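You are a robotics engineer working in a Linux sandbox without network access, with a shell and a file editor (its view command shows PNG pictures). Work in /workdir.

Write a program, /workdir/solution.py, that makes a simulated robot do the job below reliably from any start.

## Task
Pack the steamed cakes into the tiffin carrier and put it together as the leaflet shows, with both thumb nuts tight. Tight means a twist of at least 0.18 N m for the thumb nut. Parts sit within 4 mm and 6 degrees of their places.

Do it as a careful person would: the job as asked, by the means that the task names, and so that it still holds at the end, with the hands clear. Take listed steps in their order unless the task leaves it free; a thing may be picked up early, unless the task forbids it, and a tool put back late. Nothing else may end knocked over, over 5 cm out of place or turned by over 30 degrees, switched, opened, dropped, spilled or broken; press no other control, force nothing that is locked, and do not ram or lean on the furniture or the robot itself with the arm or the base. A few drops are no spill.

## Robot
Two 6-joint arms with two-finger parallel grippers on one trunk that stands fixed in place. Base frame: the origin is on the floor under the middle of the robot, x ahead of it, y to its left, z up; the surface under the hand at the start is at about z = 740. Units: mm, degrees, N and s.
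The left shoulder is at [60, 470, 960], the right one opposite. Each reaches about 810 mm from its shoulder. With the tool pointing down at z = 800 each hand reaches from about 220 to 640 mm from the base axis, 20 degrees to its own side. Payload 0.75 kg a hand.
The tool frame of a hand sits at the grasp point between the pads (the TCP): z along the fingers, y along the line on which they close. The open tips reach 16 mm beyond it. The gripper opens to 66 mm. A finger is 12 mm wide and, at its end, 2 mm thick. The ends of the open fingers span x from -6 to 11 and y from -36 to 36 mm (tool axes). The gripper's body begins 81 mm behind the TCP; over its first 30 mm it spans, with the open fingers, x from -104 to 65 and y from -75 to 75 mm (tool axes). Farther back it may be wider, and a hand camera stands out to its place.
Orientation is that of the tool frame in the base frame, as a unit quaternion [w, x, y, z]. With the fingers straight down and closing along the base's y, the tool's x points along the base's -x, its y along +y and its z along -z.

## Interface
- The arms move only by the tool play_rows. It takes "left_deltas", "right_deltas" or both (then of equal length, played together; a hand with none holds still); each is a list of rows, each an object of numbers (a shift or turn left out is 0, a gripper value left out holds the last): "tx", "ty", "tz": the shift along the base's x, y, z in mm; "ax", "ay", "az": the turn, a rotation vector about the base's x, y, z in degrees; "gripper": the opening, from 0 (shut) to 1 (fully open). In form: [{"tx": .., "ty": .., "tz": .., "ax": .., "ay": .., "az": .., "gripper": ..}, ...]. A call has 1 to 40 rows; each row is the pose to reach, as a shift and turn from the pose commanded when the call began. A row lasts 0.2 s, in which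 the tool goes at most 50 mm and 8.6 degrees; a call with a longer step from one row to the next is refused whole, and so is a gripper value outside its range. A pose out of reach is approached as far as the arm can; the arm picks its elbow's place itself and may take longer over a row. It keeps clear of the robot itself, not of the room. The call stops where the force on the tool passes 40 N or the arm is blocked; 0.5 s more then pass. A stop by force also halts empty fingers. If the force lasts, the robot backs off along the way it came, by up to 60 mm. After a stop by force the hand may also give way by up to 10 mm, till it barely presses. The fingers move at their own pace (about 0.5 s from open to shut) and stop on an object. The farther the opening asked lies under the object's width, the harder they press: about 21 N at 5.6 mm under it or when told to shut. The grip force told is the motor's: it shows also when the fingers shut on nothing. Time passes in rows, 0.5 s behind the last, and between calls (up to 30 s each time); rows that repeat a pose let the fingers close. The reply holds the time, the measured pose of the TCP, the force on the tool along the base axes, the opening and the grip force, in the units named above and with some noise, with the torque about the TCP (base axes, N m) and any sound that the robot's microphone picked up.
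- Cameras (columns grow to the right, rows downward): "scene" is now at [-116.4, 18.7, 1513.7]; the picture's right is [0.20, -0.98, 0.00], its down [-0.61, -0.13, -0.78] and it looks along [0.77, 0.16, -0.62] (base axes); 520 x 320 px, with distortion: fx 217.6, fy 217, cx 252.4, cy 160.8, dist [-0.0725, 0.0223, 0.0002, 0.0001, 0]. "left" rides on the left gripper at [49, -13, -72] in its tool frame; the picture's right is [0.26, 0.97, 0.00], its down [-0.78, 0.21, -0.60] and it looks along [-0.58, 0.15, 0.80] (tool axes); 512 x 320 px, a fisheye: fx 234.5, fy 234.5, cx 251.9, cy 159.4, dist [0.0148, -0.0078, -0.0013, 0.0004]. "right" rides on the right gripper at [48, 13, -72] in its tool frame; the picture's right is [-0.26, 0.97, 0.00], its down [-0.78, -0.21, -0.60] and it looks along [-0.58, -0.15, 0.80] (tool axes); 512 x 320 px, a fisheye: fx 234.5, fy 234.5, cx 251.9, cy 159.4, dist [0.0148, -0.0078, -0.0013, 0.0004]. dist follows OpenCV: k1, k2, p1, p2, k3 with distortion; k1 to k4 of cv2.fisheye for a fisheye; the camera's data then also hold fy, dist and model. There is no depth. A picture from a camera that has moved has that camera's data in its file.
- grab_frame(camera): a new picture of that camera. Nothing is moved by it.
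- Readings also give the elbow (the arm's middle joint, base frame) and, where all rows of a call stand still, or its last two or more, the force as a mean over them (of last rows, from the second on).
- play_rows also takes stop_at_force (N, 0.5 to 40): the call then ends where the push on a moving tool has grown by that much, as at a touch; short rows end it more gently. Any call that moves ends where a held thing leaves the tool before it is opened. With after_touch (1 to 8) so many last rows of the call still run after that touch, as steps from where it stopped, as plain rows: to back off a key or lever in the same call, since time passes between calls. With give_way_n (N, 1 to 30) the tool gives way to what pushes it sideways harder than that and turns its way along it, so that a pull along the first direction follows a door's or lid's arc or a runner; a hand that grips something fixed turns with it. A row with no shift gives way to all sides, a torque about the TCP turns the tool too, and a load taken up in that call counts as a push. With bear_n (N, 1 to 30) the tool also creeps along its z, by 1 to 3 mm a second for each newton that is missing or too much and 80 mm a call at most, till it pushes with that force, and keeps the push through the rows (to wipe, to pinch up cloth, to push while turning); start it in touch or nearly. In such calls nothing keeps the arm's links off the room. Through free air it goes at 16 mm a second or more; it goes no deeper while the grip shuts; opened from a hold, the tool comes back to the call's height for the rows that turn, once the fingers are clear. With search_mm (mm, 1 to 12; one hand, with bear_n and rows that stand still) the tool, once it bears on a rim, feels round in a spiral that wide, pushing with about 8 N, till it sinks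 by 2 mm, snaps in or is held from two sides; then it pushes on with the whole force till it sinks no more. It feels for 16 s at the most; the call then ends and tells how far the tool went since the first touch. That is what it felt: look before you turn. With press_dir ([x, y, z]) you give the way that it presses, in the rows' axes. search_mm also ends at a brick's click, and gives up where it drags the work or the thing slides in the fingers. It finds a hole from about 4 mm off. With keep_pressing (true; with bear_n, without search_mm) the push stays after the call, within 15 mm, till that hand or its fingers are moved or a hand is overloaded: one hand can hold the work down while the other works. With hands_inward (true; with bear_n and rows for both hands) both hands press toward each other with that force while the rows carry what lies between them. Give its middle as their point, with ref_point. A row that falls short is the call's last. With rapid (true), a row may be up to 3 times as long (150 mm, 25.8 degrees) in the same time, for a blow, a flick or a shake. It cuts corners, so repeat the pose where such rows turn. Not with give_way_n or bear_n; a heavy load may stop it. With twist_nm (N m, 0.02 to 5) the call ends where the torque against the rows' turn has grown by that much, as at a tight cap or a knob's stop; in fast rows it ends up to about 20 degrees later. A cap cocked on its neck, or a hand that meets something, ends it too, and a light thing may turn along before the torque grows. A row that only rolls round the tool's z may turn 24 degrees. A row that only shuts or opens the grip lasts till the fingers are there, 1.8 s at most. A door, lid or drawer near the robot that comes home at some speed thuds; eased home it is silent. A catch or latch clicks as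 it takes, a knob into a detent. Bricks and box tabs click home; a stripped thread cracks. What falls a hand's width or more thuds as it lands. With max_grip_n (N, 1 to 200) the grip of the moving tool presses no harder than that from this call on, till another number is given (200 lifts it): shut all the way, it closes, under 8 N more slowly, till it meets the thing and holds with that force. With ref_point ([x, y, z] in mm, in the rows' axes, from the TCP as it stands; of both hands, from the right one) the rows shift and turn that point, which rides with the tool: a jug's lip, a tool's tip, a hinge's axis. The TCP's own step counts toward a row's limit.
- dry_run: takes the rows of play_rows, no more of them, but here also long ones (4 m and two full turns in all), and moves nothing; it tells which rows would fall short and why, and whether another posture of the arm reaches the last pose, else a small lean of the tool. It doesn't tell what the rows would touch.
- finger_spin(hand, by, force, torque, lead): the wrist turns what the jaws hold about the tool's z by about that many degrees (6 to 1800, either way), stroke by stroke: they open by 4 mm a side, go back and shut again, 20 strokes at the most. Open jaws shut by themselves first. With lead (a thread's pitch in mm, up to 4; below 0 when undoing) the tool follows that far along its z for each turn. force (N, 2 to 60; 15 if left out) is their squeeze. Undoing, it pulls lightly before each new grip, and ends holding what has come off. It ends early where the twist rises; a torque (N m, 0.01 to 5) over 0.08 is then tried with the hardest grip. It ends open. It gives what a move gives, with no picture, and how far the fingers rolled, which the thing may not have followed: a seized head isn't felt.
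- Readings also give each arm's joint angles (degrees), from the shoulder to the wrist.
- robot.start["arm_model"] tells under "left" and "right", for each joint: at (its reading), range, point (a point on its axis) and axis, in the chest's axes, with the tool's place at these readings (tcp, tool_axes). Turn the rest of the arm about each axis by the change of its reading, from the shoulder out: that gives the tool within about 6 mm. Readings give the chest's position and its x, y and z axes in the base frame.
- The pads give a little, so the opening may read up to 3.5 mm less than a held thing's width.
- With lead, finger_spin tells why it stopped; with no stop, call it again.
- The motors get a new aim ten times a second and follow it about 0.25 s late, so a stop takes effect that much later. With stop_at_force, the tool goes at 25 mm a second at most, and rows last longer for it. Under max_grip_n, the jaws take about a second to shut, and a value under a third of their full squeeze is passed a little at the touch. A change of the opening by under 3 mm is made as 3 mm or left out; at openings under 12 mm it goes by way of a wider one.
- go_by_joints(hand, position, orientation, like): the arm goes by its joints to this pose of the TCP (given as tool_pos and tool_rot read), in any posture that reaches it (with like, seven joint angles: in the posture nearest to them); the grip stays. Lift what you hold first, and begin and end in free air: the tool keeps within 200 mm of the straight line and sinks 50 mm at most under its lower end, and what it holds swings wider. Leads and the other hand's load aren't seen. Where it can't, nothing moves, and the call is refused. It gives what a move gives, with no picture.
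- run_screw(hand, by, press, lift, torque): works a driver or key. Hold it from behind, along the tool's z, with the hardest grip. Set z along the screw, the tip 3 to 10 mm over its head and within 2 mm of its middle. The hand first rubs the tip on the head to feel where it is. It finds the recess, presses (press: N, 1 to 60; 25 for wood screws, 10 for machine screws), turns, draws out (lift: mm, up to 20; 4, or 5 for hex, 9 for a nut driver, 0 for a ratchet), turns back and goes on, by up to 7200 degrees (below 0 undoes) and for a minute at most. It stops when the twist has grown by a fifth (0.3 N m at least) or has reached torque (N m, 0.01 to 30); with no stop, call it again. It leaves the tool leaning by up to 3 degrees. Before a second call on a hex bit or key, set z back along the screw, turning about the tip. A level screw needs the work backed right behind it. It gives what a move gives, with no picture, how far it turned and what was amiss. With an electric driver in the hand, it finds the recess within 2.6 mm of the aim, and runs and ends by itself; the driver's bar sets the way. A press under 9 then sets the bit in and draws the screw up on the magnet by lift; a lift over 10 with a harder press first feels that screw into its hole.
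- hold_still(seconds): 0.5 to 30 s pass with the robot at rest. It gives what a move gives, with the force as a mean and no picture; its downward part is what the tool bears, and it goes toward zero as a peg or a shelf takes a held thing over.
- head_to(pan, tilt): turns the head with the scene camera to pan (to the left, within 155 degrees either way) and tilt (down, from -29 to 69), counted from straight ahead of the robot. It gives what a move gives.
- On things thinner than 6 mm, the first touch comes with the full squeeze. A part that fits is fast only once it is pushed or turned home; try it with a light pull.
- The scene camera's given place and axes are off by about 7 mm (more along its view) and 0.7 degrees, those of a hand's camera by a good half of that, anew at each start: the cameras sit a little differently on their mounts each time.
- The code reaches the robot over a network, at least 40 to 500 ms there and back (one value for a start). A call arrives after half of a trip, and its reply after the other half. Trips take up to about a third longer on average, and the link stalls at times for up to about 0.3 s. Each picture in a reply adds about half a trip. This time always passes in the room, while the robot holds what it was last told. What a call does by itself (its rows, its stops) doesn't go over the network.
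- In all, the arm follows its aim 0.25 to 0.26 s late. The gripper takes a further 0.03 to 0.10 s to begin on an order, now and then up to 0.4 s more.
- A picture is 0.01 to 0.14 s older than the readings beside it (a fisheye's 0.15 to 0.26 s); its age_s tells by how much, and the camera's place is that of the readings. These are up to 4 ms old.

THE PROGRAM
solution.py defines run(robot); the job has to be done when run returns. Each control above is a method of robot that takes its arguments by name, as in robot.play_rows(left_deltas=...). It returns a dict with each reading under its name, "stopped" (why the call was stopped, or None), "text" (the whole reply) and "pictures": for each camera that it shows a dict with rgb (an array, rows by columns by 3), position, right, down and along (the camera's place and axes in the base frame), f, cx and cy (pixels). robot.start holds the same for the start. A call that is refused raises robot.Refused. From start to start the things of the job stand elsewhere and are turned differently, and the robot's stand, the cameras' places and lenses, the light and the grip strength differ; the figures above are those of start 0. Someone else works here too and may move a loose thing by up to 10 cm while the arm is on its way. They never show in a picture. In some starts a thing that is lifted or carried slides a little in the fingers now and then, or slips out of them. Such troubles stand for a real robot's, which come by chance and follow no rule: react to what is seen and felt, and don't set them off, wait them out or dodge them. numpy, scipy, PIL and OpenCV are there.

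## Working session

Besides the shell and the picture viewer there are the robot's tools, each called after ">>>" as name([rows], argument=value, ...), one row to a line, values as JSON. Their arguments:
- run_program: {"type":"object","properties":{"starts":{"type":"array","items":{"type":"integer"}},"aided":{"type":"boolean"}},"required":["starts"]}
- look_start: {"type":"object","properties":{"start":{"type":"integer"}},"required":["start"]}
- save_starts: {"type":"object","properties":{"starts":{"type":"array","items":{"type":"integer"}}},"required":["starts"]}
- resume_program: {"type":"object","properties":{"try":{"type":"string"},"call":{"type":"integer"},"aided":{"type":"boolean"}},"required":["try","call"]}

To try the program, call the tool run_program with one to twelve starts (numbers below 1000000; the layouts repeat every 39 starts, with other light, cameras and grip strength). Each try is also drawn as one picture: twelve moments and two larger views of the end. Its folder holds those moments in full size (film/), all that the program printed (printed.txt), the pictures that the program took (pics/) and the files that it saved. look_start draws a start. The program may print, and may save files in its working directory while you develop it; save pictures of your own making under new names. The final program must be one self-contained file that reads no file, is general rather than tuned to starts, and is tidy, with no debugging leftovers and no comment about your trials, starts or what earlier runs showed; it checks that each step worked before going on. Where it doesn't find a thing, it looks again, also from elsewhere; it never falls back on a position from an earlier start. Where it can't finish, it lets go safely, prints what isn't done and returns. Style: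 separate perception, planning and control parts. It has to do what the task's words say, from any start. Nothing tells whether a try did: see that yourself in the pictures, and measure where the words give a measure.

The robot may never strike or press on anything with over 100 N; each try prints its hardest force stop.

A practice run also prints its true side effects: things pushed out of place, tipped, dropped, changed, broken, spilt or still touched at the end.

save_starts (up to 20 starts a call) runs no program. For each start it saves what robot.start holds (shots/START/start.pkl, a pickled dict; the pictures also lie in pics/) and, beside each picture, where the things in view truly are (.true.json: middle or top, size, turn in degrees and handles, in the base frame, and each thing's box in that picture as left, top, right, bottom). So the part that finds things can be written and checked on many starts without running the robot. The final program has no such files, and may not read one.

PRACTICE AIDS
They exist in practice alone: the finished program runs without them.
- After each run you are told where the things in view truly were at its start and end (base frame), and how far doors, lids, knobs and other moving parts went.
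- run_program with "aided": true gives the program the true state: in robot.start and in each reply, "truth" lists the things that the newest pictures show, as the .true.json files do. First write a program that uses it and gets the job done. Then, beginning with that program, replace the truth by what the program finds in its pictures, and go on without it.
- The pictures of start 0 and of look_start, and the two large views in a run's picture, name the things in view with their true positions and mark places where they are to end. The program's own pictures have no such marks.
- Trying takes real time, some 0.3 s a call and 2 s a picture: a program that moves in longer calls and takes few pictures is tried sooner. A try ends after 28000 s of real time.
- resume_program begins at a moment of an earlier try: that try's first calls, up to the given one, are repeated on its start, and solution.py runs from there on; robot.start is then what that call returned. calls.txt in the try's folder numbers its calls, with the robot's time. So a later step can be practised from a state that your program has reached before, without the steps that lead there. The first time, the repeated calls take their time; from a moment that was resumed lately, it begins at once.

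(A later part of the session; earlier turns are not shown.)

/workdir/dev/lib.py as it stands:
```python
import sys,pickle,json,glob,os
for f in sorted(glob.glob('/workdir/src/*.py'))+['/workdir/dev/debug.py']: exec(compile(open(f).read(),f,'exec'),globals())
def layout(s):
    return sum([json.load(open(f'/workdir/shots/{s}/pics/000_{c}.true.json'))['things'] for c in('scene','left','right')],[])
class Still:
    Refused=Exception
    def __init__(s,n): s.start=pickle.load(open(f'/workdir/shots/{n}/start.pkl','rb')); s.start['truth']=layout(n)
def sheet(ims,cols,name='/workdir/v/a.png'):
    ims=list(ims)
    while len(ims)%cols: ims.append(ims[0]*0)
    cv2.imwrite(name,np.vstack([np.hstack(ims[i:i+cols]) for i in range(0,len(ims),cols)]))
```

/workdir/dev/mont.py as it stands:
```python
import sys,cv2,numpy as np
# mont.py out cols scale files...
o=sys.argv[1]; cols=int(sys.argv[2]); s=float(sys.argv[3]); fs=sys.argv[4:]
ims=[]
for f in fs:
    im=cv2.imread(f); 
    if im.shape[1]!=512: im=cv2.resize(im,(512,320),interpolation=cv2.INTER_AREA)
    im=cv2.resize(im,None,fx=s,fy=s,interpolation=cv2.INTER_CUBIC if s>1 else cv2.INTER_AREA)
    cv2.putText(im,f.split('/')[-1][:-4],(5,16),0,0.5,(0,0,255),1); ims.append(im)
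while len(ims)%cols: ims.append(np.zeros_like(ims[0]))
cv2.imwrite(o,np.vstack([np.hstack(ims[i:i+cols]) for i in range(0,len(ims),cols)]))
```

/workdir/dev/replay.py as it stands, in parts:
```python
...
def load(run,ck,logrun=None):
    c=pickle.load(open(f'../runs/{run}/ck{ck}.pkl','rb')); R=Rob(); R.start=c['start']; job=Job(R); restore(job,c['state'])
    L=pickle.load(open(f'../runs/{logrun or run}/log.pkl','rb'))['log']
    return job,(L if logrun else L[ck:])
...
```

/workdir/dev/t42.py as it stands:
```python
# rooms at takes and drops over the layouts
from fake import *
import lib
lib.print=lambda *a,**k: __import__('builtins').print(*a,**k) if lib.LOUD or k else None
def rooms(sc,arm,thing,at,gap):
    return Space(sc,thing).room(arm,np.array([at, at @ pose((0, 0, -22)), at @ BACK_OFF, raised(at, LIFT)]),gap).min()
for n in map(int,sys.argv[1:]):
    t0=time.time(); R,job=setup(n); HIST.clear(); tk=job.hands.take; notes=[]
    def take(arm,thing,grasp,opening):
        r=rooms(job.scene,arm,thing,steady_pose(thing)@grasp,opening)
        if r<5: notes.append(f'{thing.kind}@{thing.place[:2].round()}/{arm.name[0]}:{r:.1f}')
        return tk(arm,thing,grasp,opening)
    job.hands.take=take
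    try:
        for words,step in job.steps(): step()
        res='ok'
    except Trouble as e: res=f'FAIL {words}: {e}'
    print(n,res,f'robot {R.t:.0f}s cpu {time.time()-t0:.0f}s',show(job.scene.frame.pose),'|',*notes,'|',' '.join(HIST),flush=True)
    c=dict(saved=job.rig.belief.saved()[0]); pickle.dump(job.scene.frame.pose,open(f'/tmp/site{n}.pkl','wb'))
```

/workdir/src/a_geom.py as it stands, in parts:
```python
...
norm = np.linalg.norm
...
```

```bash
cd /workdir; cp old/solution_v13.py solution.py; for s in 30 24 4 16 18 14; do echo "#### $s"; grep -E "VARIANT|STAG|TOW|SHOVED|FETCH|PRINT|TAKE frame|rows .* gap|SOUND|stopped" runs/035_start$s/log.txt | cut -c1-250; done
```

```text
#### 30
VARIANT 1 5
STAGING FAILED too many tries
STAGED nut [585.6 133.6 790.3] frame [501.4 251.3 749. ] yaw -89.4 tilt 0.0
FETCHED [-76.   -0.2 180.5] (np.int64(93), np.float64(0.7311827956989247))
  TOW to [530.8 341.6 749. ] yaw -89.2 tilt 0.0 from [500.8 251.6 749. ] yaw -89.2 tilt 0.0 [('frame', [497.0, 254.0, 842.0], -89.0, 0), ('green pan', [496.0, 255.0, 790.0], 91.0, 0), ('pink pan', [497.0, 255.0, 890.0], 91.0, 0), ('handle', [497.0, 2
   TAKE frame True gap 21.6
     [239] rows 15 gap 21.6 F [-0.7, -6.9, -0.3] T [-0.11, -0.03, -0.28] [520.7 318.9 749.7] yaw -91.8 tilt 0.7
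  TOWED [520.7 318.9 749. ] yaw -91.8 tilt 0.0 [('frame', [516.0, 321.0, 842.0], -91.0, 0), ('green pan', [516.0, 322.0, 790.0], 88.0, 0), ('pink pan', [517.0, 322.0, 890.0], 89.0, 0), ('handle', [516.0, 321.0, 948.0], 89.0, 0)]
SHOVED [-10.  -23.2   0.   -0.   -0.   -2.5] [('frame', [516.0, 321.0, 842.0], -91.0, 0), ('green pan', [516.0, 322.0, 790.0], 88.0, 0), ('pink pan', [517.0, 322.0, 890.0], 89.0, 0), ('handle', [516.0, 321.0, 948.0], 89.0, 0)]
PRINT The carrier is packed and put together, and both thumb nuts are tight.
PRINT robot 561s real 1047s cpu 70s calls 244 haul(0,75,0) reach530 nut/l:109 nut/l:107 nut/l:37 yp/r:9 nut/l:14 haul(30,90,0) TOW
#### 24
VARIANT 0 1
STAGED pink cake [610.6 202.1 749. ] frame [512.1 252.4 749. ] yaw -89.2 tilt 0.0
  TOW to [450.8 402.6 749. ] yaw -89.4 tilt 0.0 from [510.8 252.6 749. ] yaw -89.4 tilt 0.0 [('frame', [514.0, 254.0, 842.0], -89.0, 0), ('green pan', [513.0, 254.0, 790.0], -89.0, 0), ('pink pan', [514.0, 253.0, 890.0], 91.0, 0), ('handle', [604.0, 
   TAKE frame True gap 21.7
     [141] rows 22 gap 21.7 F [2.7, -4.4, 0.4] T [0.17, 0.01, 0.18] [450.4 391.6 748.2] yaw -90.3 tilt 0.3
  TOWED [450.4 391.6 749. ] yaw -90.3 tilt 0.0 [('frame', [456.0, 390.0, 842.0], -90.0, 0), ('green pan', [455.0, 392.0, 790.0], -90.0, 0), ('pink pan', [456.0, 390.0, 890.0], 90.0, 0), ('handle', [604.0, 483.0, 778.0], -105.0, 0)]
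FETCHED [27.  -0.5  3.6] (np.int64(95), np.float64(0.8421052631578947))
  TOW to [483.3 329.7 749. ] yaw -89.9 tilt 0.0 from [453.3 389.7 749. ] yaw -89.9 tilt 0.0 [('frame', [456.0, 390.0, 842.0], -90.0, 0), ('green pan', [455.0, 392.0, 790.0], -90.0, 0), ('pink pan', [456.0, 390.0, 890.0], 90.0, 0), ('handle', [604.0, 
   TAKE frame True gap 21.7
     [169] rows 12 gap 21.7 F [-8.0, 11.3, 0.8] T [-0.04, 0.06, 0.33] [482.1 346.  750.4] yaw -87.3 tilt 0.8
  TOWED [482.1 346.  749. ] yaw -87.3 tilt 0.0 [('frame', [484.0, 349.0, 842.0], -87.0, 0), ('green pan', [485.0, 348.0, 790.0], -87.0, 0), ('pink pan', [485.0, 348.0, 890.0], 93.0, 0), ('handle', [604.0, 483.0, 778.0], -105.0, 0)]
SHOVED [-2.3 19.1  0.   0.   0.   2.8] [('frame', [484.0, 349.0, 842.0], -87.0, 0), ('green pan', [485.0, 348.0, 790.0], -87.0, 0), ('pink pan', [485.0, 348.0, 890.0], 93.0, 0), ('handle', [604.0, 483.0, 778.0], -105.0, 0)]
  TOW to [451.  408.8 749. ] yaw -87.0 tilt 0.0 from [481.  348.8 749. ] yaw -87.0 tilt 0.0 [('frame', [484.0, 349.0, 842.0], -87.0, 0), ('green pan', [485.0, 348.0, 790.0], -87.0, 0), ('pink pan', [485.0, 348.0, 890.0], 93.0, 0), ('handle', [604.0, 
   TAKE frame True gap 21.7
     [179] rows 12 gap 21.7 F [0.9, -4.3, 0.1] T [-0.16, -0.05, 0.12] [450.4 398.9 749.3] yaw -87.9 tilt 0.2
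  TOWED [450.4 398.9 749. ] yaw -87.9 tilt 0.0 [('frame', [457.0, 398.0, 842.0], -87.0, 0), ('green pan', [456.0, 399.0, 790.0], -87.0, 0), ('pink pan', [457.0, 399.0, 890.0], 93.0, 0), ('handle', [604.0, 483.0, 778.0], -105.0, 0)]
SHOVED [  1.2 -10.    0.   -0.    0.   -0.5] [('frame', [457.0, 398.0, 842.0], -87.0, 0), ('green pan', [456.0, 399.0, 790.0], -87.0, 0), ('pink pan', [457.0, 399.0, 890.0], 93.0, 0), ('handle', [604.0, 483.0, 778.0], -105.0, 0)]
PRINT The carrier is packed and put together, and both thumb nuts are tight.
PRINT robot 438s real 863s cpu 51s calls 185 han/l:6 haul(-90,15,0) reach540 pc/l:11 nut/l:7 haul(-60,150,-0) TOW haul(30,-60,0) TOW haul(-30,60,-0) TOW
#### 4
VARIANT 1 3
STAGED nut [613.3 247.7 749. ] frame [516. 292. 749.] yaw -87.7 tilt 0.0
  TOW to [453.7 443.8 749. ] yaw -87.0 tilt 0.0 from [513.7 293.8 749. ] yaw -87.0 tilt 0.0 [('frame', [520.0, 291.0, 842.0], -87.0, 0), ('green pan', [518.0, 292.0, 790.0], -87.0, 0), ('pink pan', [518.0, 292.0, 890.0], 93.0, 0), ('handle', [521.0, 
   TAKE frame True gap 21.6
     [158] rows 22 gap 21.6 F [-0.1, -7.5, -0.8] T [0.2, -0.12, 0.35] [453.2 430.2 749.3] yaw -88.1 tilt 0.6
  TOWED [453.2 430.2 749. ] yaw -88.1 tilt 0.0 [('frame', [463.0, 426.0, 842.0], -87.0, 0), ('green pan', [462.0, 427.0, 790.0], -87.0, 0), ('pink pan', [462.0, 427.0, 890.0], 93.0, 0), ('handle', [464.0, 426.0, 948.0], 93.0, 0)]
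FETCHED [-76.   -0.1 181.4] (np.int64(94), np.float64(0.6702127659574468))
  TOW to [456.7 518.1 749. ] yaw -86.9 tilt 0.0 from [456.7 428.1 749. ] yaw -86.9 tilt 0.0 [('frame', [463.0, 426.0, 842.0], -87.0, 0), ('green pan', [462.0, 427.0, 790.0], -87.0, 0), ('pink pan', [462.0, 427.0, 890.0], 93.0, 0), ('handle', [464.0, 
   TAKE frame True gap 21.6
     [209] rows 15 gap 21.6 F [-0.1, -10.2, 2.2] T [-0.09, 0.06, 0.02] [460.1 497.4 747.4] yaw -88.9 tilt 1.2
  TOWED [460.1 497.4 749. ] yaw -88.9 tilt 0.0 [('frame', [465.0, 496.0, 842.0], -88.0, 0), ('green pan', [465.0, 497.0, 790.0], -88.0, 0), ('pink pan', [465.0, 496.0, 890.0], 92.0, 0), ('handle', [466.0, 495.0, 948.0], 92.0, 0)]
SHOVED [  2.6 -19.8   0.    0.    0.   -0.4] [('frame', [465.0, 496.0, 842.0], -88.0, 0), ('green pan', [465.0, 497.0, 790.0], -88.0, 0), ('pink pan', [465.0, 496.0, 890.0], 92.0, 0), ('handle', [466.0, 495.0, 948.0], 92.0, 0)]
PRINT The carrier is packed and put together, and both thumb nuts are tight.
PRINT robot 604s real 1044s cpu 54s calls 214 haul(-30,0,-0) reach526 nut/l:59 haul(-60,150,-0) TOW nut/l:9 haul(0,90,0) TOW
#### 16
VARIANT 1 4
STAGED nut [542.7 117.7 749. ] frame [448. 182. 749.] yaw -91.2 tilt 0.0
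  TOW to [476.8 363.3 749. ] yaw -91.6 tilt 0.0 from [446.8 183.3 749. ] yaw -91.6 tilt 0.0 [('frame', [453.0, 181.0, 842.0], -92.0, 0), ('green pan', [452.0, 182.0, 790.0], -92.0, 0), ('pink pan', [452.0, 181.0, 890.0], 88.0, 0), ('handle', [452.0, 
   TAKE frame True gap 21.8
     [216] rows 25 gap 21.8 F [-5.8, -8.6, 0.8] T [0.09, -0.21, 0.02] [468.6 347.6 749.2] yaw -93.7 tilt 0.5
  TOWED [468.6 347.6 749. ] yaw -93.7 tilt 0.0 [('frame', [478.0, 343.0, 842.0], -94.0, 0), ('green pan', [477.0, 345.0, 790.0], -94.0, 0), ('pink pan', [478.0, 343.0, 890.0], 86.0, 0), ('handle', [477.0, 343.0, 948.0], -94.0, 0)]
FETCHED [-76.1  -0.1 180.7] (np.int64(90), np.float64(0.7666666666666667))
  TOW to [440.1 286.2 749. ] yaw -93.6 tilt 0.0 from [470.1 346.2 749. ] yaw -93.6 tilt 0.0 [('frame', [478.0, 343.0, 842.0], -94.0, 0), ('green pan', [477.0, 345.0, 790.0], -94.0, 0), ('pink pan', [478.0, 343.0, 890.0], 86.0, 0), ('handle', [477.0, 
   TAKE frame True gap 21.8
     [259] rows 12 gap 21.8 F [3.6, 2.7, -2.6] T [0.06, 0.01, -0.07] [447.7 303.2 750.5] yaw -91.7 tilt 0.6
  TOWED [447.7 303.2 749. ] yaw -91.7 tilt 0.0 [('frame', [459.0, 303.0, 842.0], -95.0, 0), ('green pan', [458.0, 302.0, 790.0], -94.0, 0), ('pink pan', [459.0, 302.0, 890.0], 85.0, 0), ('handle', [459.0, 302.0, 948.0], -95.0, 0)]
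SHOVED [12.1 19.6  0.   0.   0.  -0.3] [('frame', [459.0, 303.0, 842.0], -95.0, 0), ('green pan', [458.0, 302.0, 790.0], -94.0, 0), ('pink pan', [459.0, 302.0, 890.0], 85.0, 0), ('handle', [459.0, 302.0, 948.0], -95.0, 0)]
PRINT The carrier is packed and put together, and both thumb nuts are tight.
PRINT robot 741s real 1261s cpu 77s calls 265 han/l:6 nut/l:8 haul(-150,45,-0) reach531 nut/l:56 yp/r:37 haul(30,180,0) TOW nut/l:6 haul(-30,-60,0) TOW
#### 18
VARIANT 1 5
STAGED nut [637.7 302.6 749. ] frame [545.8 326.9 749. ] yaw -91.6 tilt 0.0
PRINT Trying again: the yellow pan is not where it was.
  TOW to [454.9 233.6 749. ] yaw -92.4 tilt 0.0 from [544.9 323.6 749. ] yaw -92.4 tilt 0.0 [('frame', [530.0, 329.0, 842.0], -91.0, 0), ('green pan', [529.0, 330.0, 790.0], -91.0, 0), ('pink pan', [531.0, 330.0, 890.0], 89.0, 0), ('handle', [531.0, 
   TAKE frame True gap 21.8
     [203] rows 19 gap 21.8 F [5.6, 4.0, -0.2] T [0.13, 0.17, 0.46] [470.6 247.  749. ] yaw -89.4 tilt 0.3
  TOWED [470.6 247.  749. ] yaw -89.4 tilt 0.0 [('frame', [460.0, 254.0, 842.0], -87.0, 0), ('green pan', [459.0, 252.0, 790.0], -87.0, 0), ('pink pan', [460.0, 253.0, 890.0], 93.0, 0), ('handle', [460.0, 254.0, 948.0], -87.0, 0)]
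FETCHED [-76.    0.  180.5] (np.int64(90), np.float64(0.6555555555555556))
  TOW to [504.7 339.1 749. ] yaw -88.4 tilt 0.0 from [474.7 249.1 749. ] yaw -88.4 tilt 0.0 [('frame', [460.0, 254.0, 842.0], -88.0, 0), ('green pan', [459.0, 253.0, 790.0], -88.0, 0), ('pink pan', [461.0, 253.0, 890.0], 93.0, 0), ('handle', [461.0, 
   TAKE frame True gap 21.8
     [247] rows 15 gap 21.8 F [-5.9, -7.2, -0.6] T [-0.05, -0.16, -0.05] [494.1 318.9 749.7] yaw -91.1 tilt 0.7
  TOWED [494.1 318.9 749. ] yaw -91.1 tilt 0.0 [('frame', [478.0, 325.0, 842.0], -90.0, 0), ('green pan', [478.0, 326.0, 790.0], -90.0, 0), ('pink pan', [479.0, 326.0, 890.0], 90.0, 0), ('handle', [479.0, 326.0, 948.0], -90.0, 0)]
SHOVED [-10.  -18.8   0.    0.    0.   -1.7] [('frame', [478.0, 325.0, 842.0], -90.0, 0), ('green pan', [478.0, 326.0, 790.0], -90.0, 0), ('pink pan', [479.0, 326.0, 890.0], 90.0, 0), ('handle', [479.0, 326.0, 948.0], -90.0, 0)]
PRINT The carrier is packed and put together, and both thumb nuts are tight.
PRINT robot 604s real 1115s cpu 78s calls 253 haul(-15,255,-0) reach529 nut/l:70 yp/r:11 haul(-90,-90,-0) TOW nut/l:8 haul(30,90,-0) TOW
#### 14
VARIANT 0 5
STAGING FAILED too many tries
STAGED pink cake [465.  140.6 777.3] frame [501.9 282.3 749. ] yaw -90.6 tilt 0.0
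FETCHED [26.3 -0.9  3.2] (np.int64(98), np.float64(0.8367346938775511))
  TOW to [531.3 372.8 749. ] yaw -90.4 tilt 0.0 from [501.3 282.8 749. ] yaw -90.4 tilt 0.0 [('frame', [499.0, 285.0, 842.0], -90.0, 0), ('green pan', [500.0, 284.0, 790.0], -90.0, 0), ('pink pan', [499.0, 285.0, 890.0], 90.0, 0), ('handle', [387.0, 
   TAKE frame True gap 21.8
     [149] rows 15 gap 21.8 F [-8.5, -8.2, 1.5] T [-0.11, -0.19, -0.02] [523.3 351.5 749.8] yaw -93.0 tilt 0.9
  TOWED [523.3 351.5 749. ] yaw -93.0 tilt 0.0 [('frame', [522.0, 353.0, 842.0], -91.0, 0), ('green pan', [522.0, 354.0, 790.0], -92.0, 0), ('pink pan', [522.0, 353.0, 890.0], 89.0, 0), ('handle', [387.0, 285.0, 778.0], -90.0, 0)]
SHOVED [ -7.1 -22.7   0.   -0.    0.   -1.3] [('frame', [522.0, 353.0, 842.0], -91.0, 0), ('green pan', [522.0, 354.0, 790.0], -92.0, 0), ('pink pan', [522.0, 353.0, 890.0], 89.0, 0), ('handle', [387.0, 285.0, 778.0], -90.0, 0)]
  TOW to [494.2 350.  749. ] yaw -91.6 tilt 0.0 from [524.2 350.  749. ] yaw -91.6 tilt 0.0 [('frame', [522.0, 353.0, 842.0], -91.0, 0), ('green pan', [522.0, 354.0, 790.0], -92.0, 0), ('pink pan', [522.0, 353.0, 890.0], 89.0, 0), ('handle', [387.0, 
   TAKE frame True gap 21.8
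     [159] rows 8 gap 21.8 F [3.0, -2.2, 0.1] T [0.17, -0.01, 0.81] [504.4 354.5 749.9] yaw -89.6 tilt 0.2
  TOWED [504.4 354.5 749. ] yaw -89.6 tilt 0.0 [('frame', [506.0, 357.0, 842.0], -87.0, 0), ('green pan', [505.0, 358.0, 790.0], -87.0, 0), ('pink pan', [506.0, 358.0, 890.0], 94.0, 0), ('handle', [387.0, 285.0, 778.0], -90.0, 0)]
SHOVED [14.5  3.9  0.   0.   0.   4.9] [('frame', [506.0, 357.0, 842.0], -87.0, 0), ('green pan', [505.0, 358.0, 790.0], -87.0, 0), ('pink pan', [506.0, 358.0, 890.0], 94.0, 0), ('handle', [387.0, 285.0, 778.0], -90.0, 0)]
PRINT The carrier is packed and put together, and both thumb nuts are tight.
PRINT robot 387s real 738s cpu 42s calls 165 reach513 pc/l:65 pc/l:71 pc/l:6 haul(30,90,0) TOW haul(-30,0,-0) TOW
```

View /workdir/runs/035_start18/film.png

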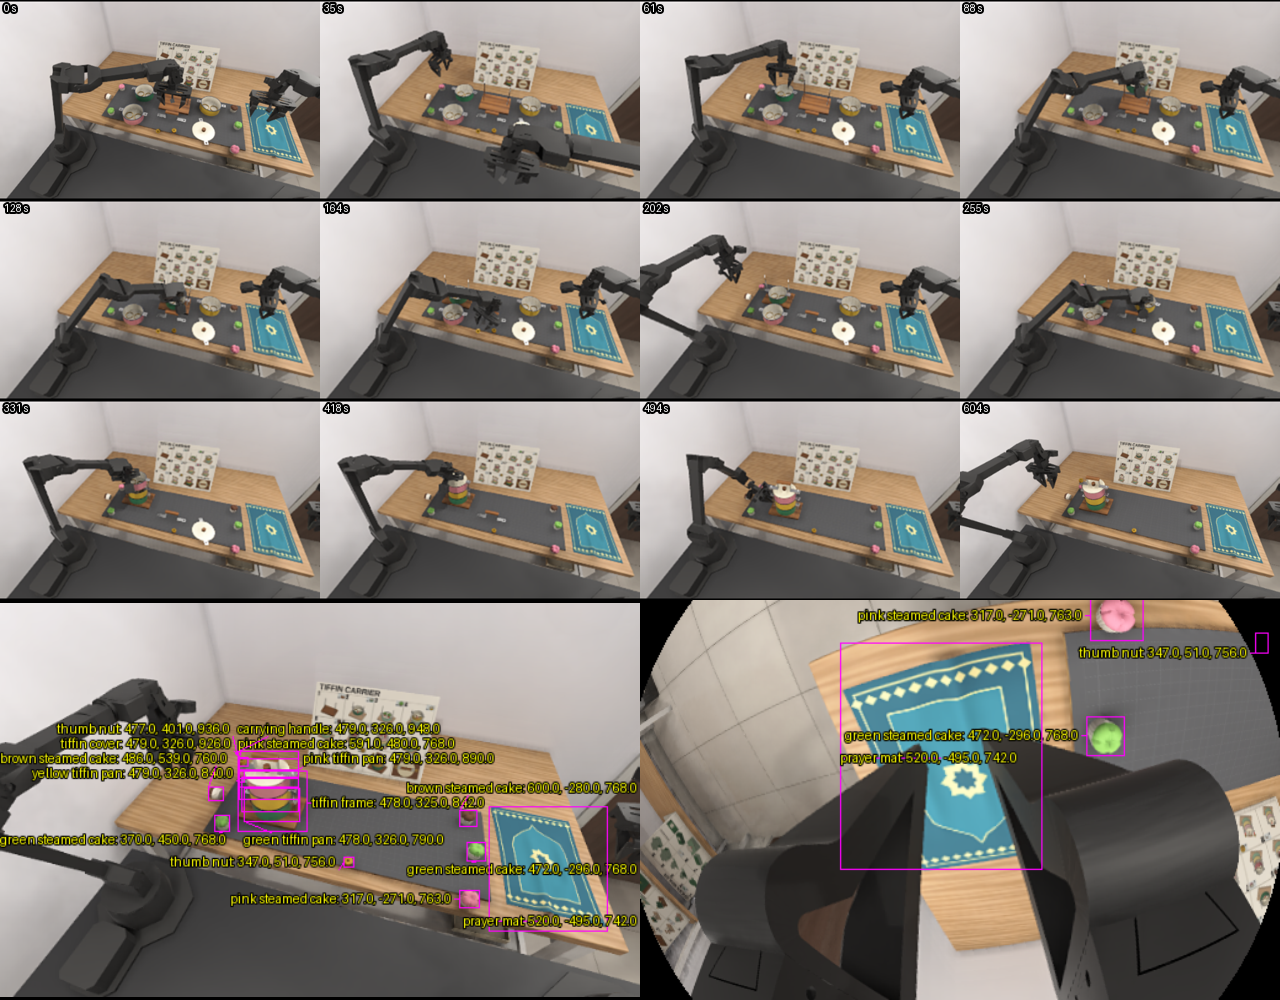

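```bash
cd /workdir/dev; (OMP_NUM_THREADS=1 python3 t42.py 15 0 2 4 6 8 10 12 14 16 18 20 22 24 26 28 30 32 34 36 > /tmp/t42c.txt 2>&1 &  OMP_NUM_THREADS=1 python3 t42.py 1 3 5 7 9 11 13 17 19 21 23 25 27 29 31 33 35 37 38 > /tmp/t42d.txt 2>&1 &) ; sleep 1; cd /workdir; awk 'length>120{print FILENAME": "FNR}' src/*.py; python3 /tmp/mont.py 2>&1 | tail -1; cat /tmp/mont.py; ls runs/033_start1018 | head; ls runs/033_start1018/pics | grep png | tr '\n' ' ' | cut -c1-3000
```

```text
IndexError: list index out of range
import sys, cv2, numpy as np, glob
d=sys.argv[1]; out=sys.argv[2]; cols=int(sys.argv[3]); ims=[]
for n in sys.argv[4:]:
    f=glob.glob(f'{d}/pics/{int(n):03d}_*.png')[0]; im=cv2.imread(f); cv2.putText(im,n,(5,20),0,0.7,(0,255,255),2); ims.append(cv2.resize(im,(512,320)))
while len(ims)%cols: ims.append(ims[0]*0)
cv2.imwrite(out,np.vstack([np.hstack(ims[i:i+cols]) for i in range(0,len(ims),cols)]))
calls.txt
film
film.png
pics
printed.txt
solution.py
000_left.png 000_right.png 000_scene.png 003_left.png 005_left.png 008_right.png 011_right.png 013_left.png 017_left.png 022_left.png 025_left.png 027_left.png 034_left.png 039_left.png 041_left.png 045_left.png 047_left.png 053_left.png 055_left.png 057_left.png 060_left.png 062_left.png 064_left.png 069_left.png 072_left.png 078_left.png 081_left.png 083_left.png 085_left.png 090_left.png 094_right.png 099_right.png 101_right.png 107_right.png 111_left.png 115_left.png 118_left.png 120_left.png 122_left.png 128_left.png 132_left.png 136_left.png 138_left.png 141_left.png 146_left.png 150_left.png 152_left.png 155_left.png 159_left.png 163_left.png 166_left.png 171_left.png 173_left.png 178_left.png 180_left.png 182_left.png 184_left.png 191_left.png 193_right.png 198_right.png 201_right.png 206_right.png 210_left.png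 215_left.png 217_left.png 219_left.png 221_left.png 226_left.png 228_left.png 232_left.png 236_left.png 238_left.png 243_left.png 247_left.png 249_left.png 252_left.png 254_left.png 259_left.png 261_left.png 263_left.png 265_left.png 269_left.png 271_left.png 277_left.png 280_left.png 282_left.png 284_left.png 289_left.png 291_left.png 295_left.png 298_left.png 300_left.png 305_left.png 308_left.png 311_left.png 313_left.png 319_left.png 322_left.png 324_left.png 330_left.png 333_left.png 336_left.png 338_left.png 342_left.png 345_left.png 350_left.png 352_left.png 356_left.png 358_left.png 360_left.png 364_left.png 366_left.png 372_left.png 374_left.png 379_left.png 383_left.png 385_left.png 409_left.png 431_left.png 453_left.png 474_left.png 496_left.png 501_left.png 506_left.png 513_left.png 515_left.png 520_left.png 522_left.png 526_left.png 528_left.png 530_left.png 534_left.png 539_left.png 541_left.png 563_left.png 585_left.png 606_left.png 628_left.png 641_left.png 645_left.png 647_left.png 656_left.png 661_left.png 666_left.png 671_left.png 675_left.png 677_left.png 684_left.png 692_left.png 696_left.png 698_left.png 704_left.png 711_left.png 
```

```bash
cd /workdir; sed -n 60,100p runs/033_start1018/calls.txt | cut -c1-200; cat runs/033_start1018/pics/085_left.json
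```

```text
60 131.1 s play_rows
61 131.2 s grab_frame
62 137.1 s play_rows
63 137.3 s grab_frame
64 138.9 s play_rows
65 139.1 s grab_frame
66 141.5 s play_rows
67 141.6 s grab_frame
68 144.1 s play_rows
69 145.3 s play_rows
70 147.3 s play_rows
71 147.5 s grab_frame
72 163.0 s play_rows
73 165.7 s play_rows
74 165.8 s grab_frame
75 168.4 s play_rows
76 171.4 s play_rows
77 173.3 s play_rows
78 173.4 s grab_frame
79 177.3 s play_rows
80 177.5 s grab_frame
81 179.7 s play_rows
82 180.9 s play_rows
83 182.2 s play_rows
84 184.5 s play_rows
85 184.7 s grab_frame
86 189.9 s play_rows
87 194.9 s play_rows
88 195.1 s grab_frame
89 197.6 s play_rows
90 200.4 s play_rows
91 202.2 s play_rows
92 202.4 s grab_frame
93 208.8 s play_rows
94 208.9 s grab_frame
95 210.6 s play_rows
96 210.8 s grab_frame
97 213.2 s play_rows
98 213.4 s grab_frame
99 215.0 s play_rows
100 216.8 s play_rows
{"position": [513.0, 333.6, 894.5], "right": [0.7083, 0.6975, 0.1085], "down": [0.6497, -0.7043, 0.2861], "along": [0.276, -0.1321, -0.9521], "f": 234.5, "cx": 251.9, "cy": 159.4, "fy": 234.5, "dist": [0.0148, -0.0078, -0.0013, 0.0004], "model": "fisheye", "age_s": 0.223}
```

```bash
cd /workdir; cat > dev/cakes.py <<'E'
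# finds, in a run's own pictures, the look at each pan after its second cake was let go
import sys,glob,json,cv2,numpy as np
def second(im,k):
    h,s,v=cv2.split(cv2.cvtColor(cv2.GaussianBlur(im,(0,0),1.5),cv2.COLOR_BGR2HSV).astype(int))
    m=[(h>35)&(h<60)&(s>70)&(v>110),(h>3)&(h<18)&(s>70)&(s<150)&(v>60)&(v<150),((h>155)|(h<2))&(s>35)&(s<130)&(v>150)][k]
    return cv2.morphologyEx(m.astype(np.uint8),cv2.MORPH_OPEN,np.ones((15,15))).sum()
rows=[]
for d in sys.argv[2:]:
    fs=sorted(glob.glob(d+'/pics/*_left.png'),key=lambda f:int(f.split('/')[-1].split('_')[0])); J=[json.load(open(f[:-4]+'.json')) for f in fs]
    P=np.array([j['position'] for j in J]); n=[int(f.split('/')[-1].split('_')[0]) for f in fs]
    # a cake's fit: three looks straight above one another, going down, then one more after the release
    hits=[i+3 for i in range(len(fs)-3) if np.linalg.norm(P[i+2,:2]-P[i,:2])<22 and P[i,2]>P[i+1,2]+4 and 28<P[i+1,2]-P[i+2,2]<52
          and np.linalg.norm(P[i+3,:2]-P[i+2,:2])<25 and 18<P[i+3,2]-P[i+2,2]<42 and n[i+1]-n[i]==2 and n[i+2]-n[i+1]==2]
    row=[]
    for k in range(3):
        c=[i for i in hits if 55+50*k+765<P[i-1,2]<55+50*k+815+40 and second(cv2.imread(fs[i]),k)>1500 and np.argmin([abs(P[i-1,2]-(865+50*j)) for j in range(3)])==k]
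        im=cv2.imread(fs[c[-1]]) if c else np.zeros((320,512,3),np.uint8)
        im=cv2.resize(im,(400,250)); cv2.putText(im,f"{d[-4:]} #{n[c[-1]] if c else '-'} of {len(c)}",(5,20),0,0.6,(0,255,255),2); row.append(im)
    print(d,[(n[i],round(P[i-1,2])) for i in hits]); rows.append(np.hstack(row))
cv2.imwrite(sys.argv[1],np.vstack(rows))
E
python3 dev/cakes.py v/c1.png runs/033_start101[89] runs/033_start102[0-3]
```

```text
runs/033_start1018 [(90, 894), (128, 902), (191, 937), (226, 915), (269, 993), (289, 994)]
runs/033_start1019 [(107, 893), (142, 894), (209, 925), (341, 990)]
runs/033_start1020 [(142, 893), (277, 936), (312, 924), (357, 991)]
runs/033_start1021 [(138, 896), (298, 997), (333, 990)]
runs/033_start1022 [(192, 890), (318, 940), (352, 924), (407, 992), (443, 998)]
runs/033_start1023 [(136, 901), (173, 890), (241, 935), (277, 936), (319, 976), (351, 989)]
```

```bash
cd /workdir; python3 - <<'E'
import re
s=open('dev/cakes.py').read()
a=s.index('    hits='); b=s.index('    row=[]')
s=s[:a]+'''    hits=[i+3 for i in range(len(fs)-3) if np.linalg.norm(P[i+2,:2]-P[i+1,:2])<22 and P[i,2]>P[i+1,2]-3 and 22<P[i+1,2]-P[i+2,2]<58
          and np.linalg.norm(P[i+3,:2]-P[i+2,:2])<28 and 12<P[i+3,2]-P[i+2,2]<48 and n[i+1]-n[i]==2 and n[i+2]-n[i+1]==2 and 4<n[i+3]-n[i+2]<10]
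'''+s[b:]
a=s.index('        c=[i for'); b=s.index('        im=cv2.imread(fs[c')
s=s[:a]+'''        c=[i for i in hits if np.argmin([abs(P[i-1,2]-z) for z in (888,930,985)])==k and P[i-1,2]<1005 and second(cv2.imread(fs[i]),k)>800]
'''+s[b:]
open('dev/cakes.py','w').write(s)
E
python3 dev/cakes.py v/c1.png runs/033_start101[89] runs/033_start102[0-3]
```

```text
runs/033_start1018 [(90, 894), (128, 902), (191, 937), (226, 915), (289, 994)]
runs/033_start1019 [(107, 893), (209, 925), (341, 990)]
runs/033_start1020 [(142, 893), (277, 936)]
runs/033_start1021 [(138, 896), (298, 997), (333, 990)]
runs/033_start1022 [(318, 940), (352, 924), (443, 998)]
runs/033_start1023 [(173, 890), (241, 935), (277, 936), (319, 976)]
```

```bash
cd /workdir; python3 - <<'E'
import glob,json,numpy as np
d='runs/033_start1020'
fs=sorted(glob.glob(d+'/pics/*_left.png'),key=lambda f:int(f.split('/')[-1].split('_')[0]))
for f in fs[20:110]:
    j=json.load(open(f[:-4]+'.json')); print(f.split('/')[-1][:3],np.round(j['position']).astype(int),end=' | ')
E
cat /tmp/t42c.txt /tmp/t42d.txt | cut -c1-230
```

```text
083 [440 560 907] | 090 [423 559 894] | 092 [527 257 949] | 095 [526 257 937] | 097 [526 257 895] | 103 [528 258 926] | 125 [427  83 904] | 129 [444  73 889] | 133 [501 179 945] | 135 [502 178 936] | 137 [502 178 893] | 142 [502 178 924] | 237 [578  90 909] | 241 [604  88 898] | 243 [ 489  284 1079] | 245 [ 490  284 1030] | 251 [ 488  285 1011] | 254 [488 285 996] | 256 [493 289 946] | 260 [494 289 986] | 262 [535 587 899] | 266 [535 585 882] | 268 [510 234 989] | 270 [512 233 977] | 272 [512 234 936] | 277 [513 235 964] | 295 [410 139 886] | 301 [414 130 871] | 304 [499 185 976] | 306 [502 184 967] | 308 [502 186 924] | 312 [501 187 951] | 314 [542 391 915] | 318 [526 371 901] | 322 [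 489  283 1077] | 324 [ 488  284 1026] | 328 [ 489  283 1009] | 332 [489 284 995] | 334 [491 285 993] | 337 [ 489  286 1032] | 339 [652 610 904] | 345 [658 616 890] | 349 [ 501  166 1043] | 351 [ 503  166 1031] | 353 [502 166 991] | 357 [ 502  166 1017] | 359 [ 342 -125  894] | 362 [362 -92 883] | 367 [ 376 -111  879] | 369 [432 462 895] | 374 [428 464 910] | 376 [403 479 903] | 380 [392 483 888] | 382 [ 528  274 1045] | 385 [ 530  270 1032] | 387 [530 270 992] | 391 [ 529  269 1020] | 393 [462  -4 896] | 397 [479 -13 884] | 401 [ 530  214 1058] | 404 [ 528  214 1048] | 409 [ 529  213 1033] | 412 [ 529  214 1021] | 415 [ 530  214 1060] | 417 [614 436 932] | 422 [612 418 917] | 424 [ 520  200 1091] | 426 [ 521  200 1080] | 429 [ 520  202 1068] | 432 [ 520  202 1057] | 435 [ 520  202 1098] | 438 [442 315 883] | 442 [433 285 878] | 444 [464 496 884] | 449 [465 495 898] | 451 [402 480 887] | 455 [399 479 872] | 457 [ 548  236 1046] | 459 [ 548  235 1037] | 465 [ 549  236 1022] | 470 [ 564  335 1052] | 472 [ 561  332 1018] | 495 [ 592  312 1017] | 516 [ 593  313 1016] | 538 [ 593  315 1016] | 559 [ 593  318 1016] | 569 [ 572  336 1014] | 573 [421 165 887] | 577 [420 165 869] | 579 [ 498  204 1045] | 
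```

```bash
cd /workdir; python3 - <<'E'
s=open('dev/cakes.py').read()
a=s.index('    hits='); b=s.index('    row=[]')
s=s[:a]+'''    hits=[i+3 for i in range(len(fs)-3) if np.linalg.norm(P[i+2,:2]-P[i+1,:2])<8 and 2<P[i,2]-P[i+1,2]<20 and 34<P[i+1,2]-P[i+2,2]<50
          and np.linalg.norm(P[i+3,:2]-P[i+2,:2])<8 and 20<P[i+3,2]-P[i+2,2]<38]
'''+s[b:]
open('dev/cakes.py','w').write(s)
E
python3 dev/cakes.py v/c1.png runs/033_start101[89] runs/033_start102[0-3];python3 dev/cakes.py v/c2.png runs/033_start102[4-9]
```

```text
runs/033_start1018 [(90, 894), (128, 902), (191, 937), (226, 915), (269, 993), (289, 994)]
runs/033_start1019 [(107, 893), (142, 894), (209, 925), (244, 932), (305, 984), (341, 990)]
runs/033_start1020 [(103, 895), (142, 893), (277, 936), (312, 924), (357, 991), (391, 992)]
runs/033_start1021 [(95, 898), (138, 896), (216, 937), (252, 927), (298, 997), (333, 990)]
runs/033_start1022 [(192, 890), (228, 902), (318, 940), (352, 924), (407, 992), (443, 998)]
runs/033_start1023 [(136, 901), (173, 890), (241, 935), (277, 936), (319, 976), (351, 989)]
runs/033_start1024 [(105, 891), (142, 901), (206, 941), (243, 937), (285, 990), (322, 998)]
runs/033_start1025 [(126, 894), (163, 895), (208, 936), (246, 913), (305, 989), (323, 999)]
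runs/033_start1026 [(93, 895), (132, 896), (193, 936), (226, 914), (270, 991), (306, 991)]
runs/033_start1027 [(92, 897), (133, 895), (208, 934), (242, 927), (307, 994), (342, 988)]
runs/033_start1028 [(82, 897), (119, 893), (168, 934), (204, 912), (264, 988), (282, 997)]
runs/033_start1029 [(106, 891), (150, 893), (232, 933), (267, 924), (327, 992), (361, 990)]
```

View /workdir/v/c1.png

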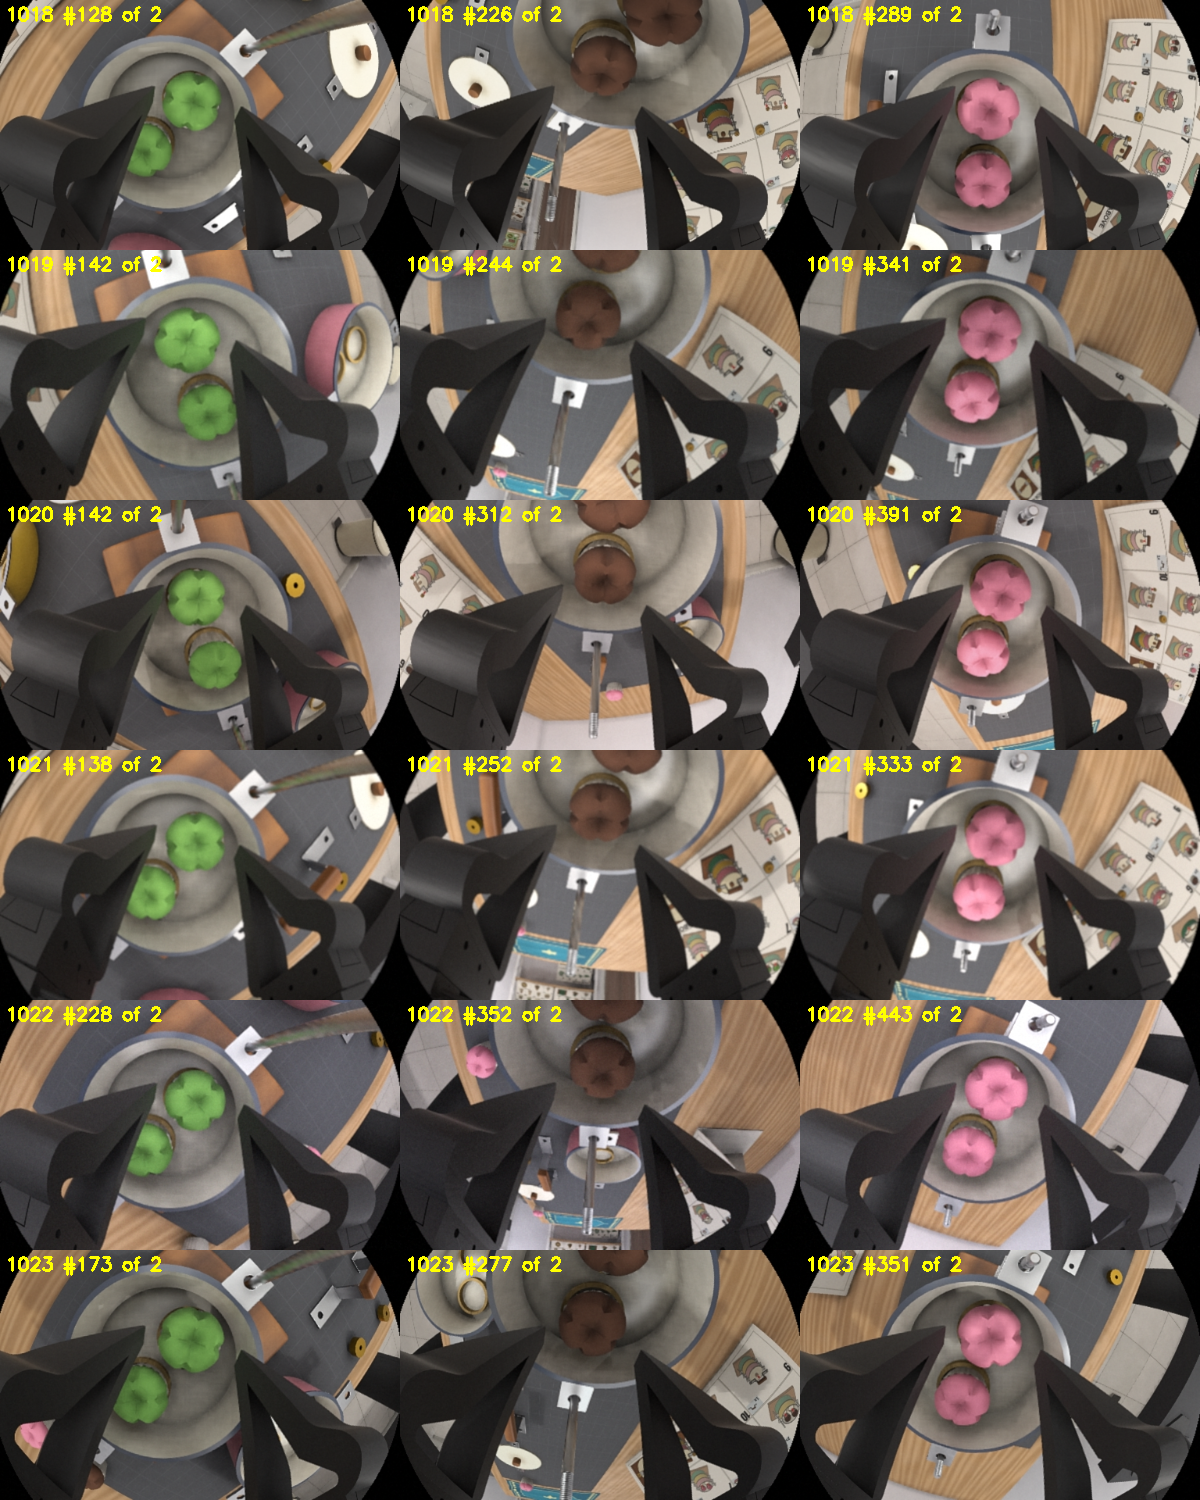

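```bash
cd /workdir; while pgrep -f t42.py >/dev/null; do sleep 5; done; cat /tmp/t42c.txt /tmp/t42d.txt | cut -c1-250
```

```text
Still running in the background as job /tmp/bash_jobs.1000/c86d89b8fe82 (pid 13286).
```

```bash
cd /workdir; cat /tmp/t42c.txt /tmp/t42d.txt | cut -c1-250; ps aux | grep t42 | head
```

```text
15 ok robot 876s cpu 51s [515. 305. 749.] yaw -90.0 tilt 0.0 | | haul(15,120,0) reach515 gc/l:6 gc/r:10 yp/r:7 bc/l:4 bc/r:7 pc/l:4 pc/l:8 nut/l:9
0 ok robot 871s cpu 30s [565. 395. 749.] yaw -90.0 tilt 0.0 | nut@[329. 102.]/l:4.0 | haul(15,210,0) reach527 gc/l:6 gc/r:11 yp/r:10 bc/r:10 pc/l:7 nut/l:7
2 ok robot 846s cpu 30s [530. 310. 749.] yaw -90.0 tilt 0.0 | | haul(30,225,0) reach526 gc/r:9 yp/r:7 bc/l:5 bc/r:7 pc/l:4 pc/r:7 nut/l:7
4 ok robot 805s cpu 45s [521. 301. 749.] yaw -89.0 tilt 0.0 | | haul(-30,15,0) reach523 gc/r:10 bc/l:5 bc/r:10 nut/l:7 nut/l:7
6 ok robot 890s cpu 36s [526. 230. 749.] yaw -120.0 tilt 0.0 | | han/l:6 haul(-75,30,-30) reach533 gc/r:16 yp/r:35 bc/r:13 pc/l:7 nut/l:9
8 ok robot 923s cpu 26s [573.4 358.4 749. ] yaw -104.1 tilt 0.0 | yellow pan@[565. -45.]/l:3.9 pink cake@[495. 465.]/l:4.9 | pc/l:6 haul(30,330,0) pp/l:7 haul(-60,-60,-15) reach533 gc/r:10 yp/r:22 bc/l:5 bc/r:8 pc/r:9
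10 ok robot 824s cpu 27s [534. 320. 749.] yaw -90.0 tilt 0.0 | | haul(30,180,0) reach525 gc/r:8 yp/r:8 bc/r:6 pc/r:6 nut/l:7
12 ok robot 796s cpu 35s [554. 366. 749.] yaw -90.0 tilt 0.0 | | haul(0,135,0) reach526 gc/r:10 bc/l:4 bc/r:9 pc/l:7 nut/l:7
14 ok robot 777s cpu 53s [500. 285. 749.] yaw -90.0 tilt 0.0 | | reach512 gc/l:6 gc/r:8 bc/r:7 pc/l:4 nut/l:7
16 ok robot 919s cpu 32s [495. 253. 749.] yaw -93.0 tilt 0.0 | | pp/l:7 han/l:8 haul(-105,120,0) reach521 gc/r:11 yp/r:13 bc/r:9 pc/l:4 pc/r:9 nut/l:9
18 ok robot 862s cpu 39s [535.  324.5 749. ] yaw -90.0 tilt 0.0 | | haul(-15,240,0) reach524 gc/r:9 yp/r:11 bc/l:7 bc/r:8 pc/r:8 nut/l:9 nut/l:7
20 ok robot 871s cpu 20s [567.  354.5 749. ] yaw 86.0 tilt 0.0 | | gp/l:11 haul(-15,240,-15) reach537 gc/r:11 yp/r:9 bc/r:9 pc/r:9
22 ok robot 854s cpu 22s [571.2 401.1 749. ] yaw -88.0 tilt 0.0 | | pp/l:9 haul(-30,240,0) reach534 gc/r:12 yp/r:31 bc/r:11 pc/r:11 nut/l:7
24 ok robot 849s cpu 38s [510. 250. 749.] yaw -90.0 tilt 0.0 | | han/l:6 haul(-90,15,0) reach539 gc/r:15 bc/r:13 pc/r:10 nut/l:12 nut/l:9
26 ok robot 871s cpu 25s [574. 335. 749.] yaw -106.0 tilt 0.0 | | haul(15,195,-15) reach539 gc/r:10 yp/r:10 bc/l:7 bc/r:10 pc/r:9 nut/l:7
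28 ok robot 829s cpu 54s [548. 349. 749.] yaw -90.0 tilt 0.0 | | haul(0,135,0) reach526 gc/l:6 gc/r:12 bc/r:11 nut/l:36 nut/l:10
30 ok robot 890s cpu 77s [500. 260. 749.] yaw -90.0 tilt 0.0 | | haul(0,75,0) reach525 gc/l:8 gc/r:11 yp/r:8 bc/r:8 pc/r:8 nut/l:36 nut/l:11 nut/l:7
32 ok robot 880s cpu 27s [565. 369. 749.] yaw -91.0 tilt 0.0 | | haul(0,225,0) reach534 gc/r:9 yp/r:11 bc/r:7 pc/l:5 pc/r:7 nut/l:7 nut/l:7
1 ok robot 951s cpu 65s [480. 230. 749.] yaw -90.0 tilt 0.0 | nut@[379. 110.]/l:4.0 | han/l:6 nut/l:8 haul(-120,45,0) reach526 gc/l:15 gc/r:16 yp/r:18 bc/l:4 bc/r:15 pc/r:15 nut/l:8
3 ok robot 846s cpu 33s [560. 371. 749.] yaw -91.0 tilt 0.0 | | haul(15,195,0) reach528 gc/l:6 gc/r:11 yp/r:11 bc/r:9 pc/r:10
5 ok robot 853s cpu 45s [554. 370. 749.] yaw -88.0 tilt 0.0 | | haul(-30,195,0) reach527 gc/l:6 gc/r:8 yp/r:10 bc/r:7 pc/l:4 pc/r:7 nut/l:9
7 ok robot 843s cpu 29s [500. 260. 749.] yaw -90.0 tilt 0.0 | | haul(0,75,0) reach525 gc/r:11 yp/r:8 bc/l:4 bc/r:8 pc/r:8 nut/l:7
9 ok robot 894s cpu 34s [570.2 423.1 749. ] yaw -90.0 tilt 0.0 | | nut/l:8 haul(-30,240,0) reach525 gc/l:8 gc/r:10 yp/r:19 bc/r:9 pc/r:9 nut/l:6
11 ok robot 805s cpu 29s [584.5 446.3 749. ] yaw -91.0 tilt 0.0 | | haul(-15,165,0) reach533 gc/l:7 gc/r:9 bc/r:9 pc/l:6
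13 ok robot 877s cpu 25s [515. 285. 749.] yaw -90.0 tilt 0.0 | | haul(15,150,0) reach525 gc/r:9 yp/r:8 bc/l:4 bc/r:7 pc/l:5 pc/r:8
17 ok robot 919s cpu 42s [506. 210. 749.] yaw -119.0 tilt 0.0 | | han/l:6 haul(-90,60,-30) reach523 gc/r:14 yp/r:20 bc/r:11 pc/r:10 nut/l:9
19 ok robot 860s cpu 31s [513. 249. 749.] yaw -104.0 tilt 0.0 | | haul(-30,45,0) reach525 gc/r:9 yp/r:9 bc/r:8 pc/l:4 pc/r:7 nut/l:7 nut/l:9
21 ok robot 784s cpu 41s [549. 350. 749.] yaw -91.0 tilt 0.0 | | haul(0,45,0) reach525 gc/r:8 bc/l:4 bc/r:8 pc/l:6
23 ok robot 888s cpu 31s [535.  324.5 749. ] yaw -90.0 tilt 0.0 | | haul(-15,240,0) reach524 gc/l:6 gc/r:10 yp/r:9 bc/l:9 bc/r:9 pc/l:5 pc/r:8 nut/l:7
25 ok robot 855s cpu 30s [585. 441. 749.] yaw -89.0 tilt 0.0 | | pp/l:11 haul(-15,255,0) reach537 gc/l:8 gc/r:13 yp/r:34 bc/r:11 pc/r:11
27 ok robot 864s cpu 31s [530. 315. 749.] yaw -90.0 tilt 0.0 | | haul(30,180,0) reach524 gc/r:9 yp/r:8 bc/r:8 pc/l:5 pc/r:7 nut/l:7
29 ok robot 817s cpu 25s [514. 267. 749.] yaw -93.0 tilt 0.0 | | han/l:6 haul(-90,15,0) reach529 gc/r:11 bc/l:4 bc/r:11 pc/l:5 nut/l:8
31 ok robot 906s cpu 40s [480. 240. 749.] yaw -90.0 tilt 0.0 | | pp/l:8 han/l:7 haul(-120,105,0) reach520 gc/r:11 yp/r:13 bc/r:10 pc/r:10 nut/l:12
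33 ok robot 872s cpu 30s [490. 256. 749.] yaw 101.0 tilt 0.0 | | han/l:6 nut/l:8 haul(-135,15,-15) reach530 gc/r:15 yp/l:12 bc/r:15 pc/r:10
35 ok robot 849s cpu 23s [565. 335. 749.] yaw -105.0 tilt 0.0 | | haul(15,150,-15) reach528 gc/r:10 yp/r:10 bc/l:5 bc/r:9 pc/r:8 nut/l:7
37 ok robot 896s cpu 27s [585. 470. 749.] yaw -90.0 tilt 0.0 | | pp/l:9 haul(-15,285,0) reach531 gc/r:15 yp/r:25 bc/l:4 bc/r:13 pc/l:5 pc/r:13 nut/l:7
38 ok robot 883s cpu 25s [535. 310. 749.] yaw -90.0 tilt 0.0 | | haul(-15,225,0) reach530 gc/r:9 yp/r:9 bc/l:5 bc/r:7 pc/l:5 pc/r:17 nut/l:7
agent    13674  0.0  0.0   4320  2680 ?        S    06:32   0:00 grep t42
```

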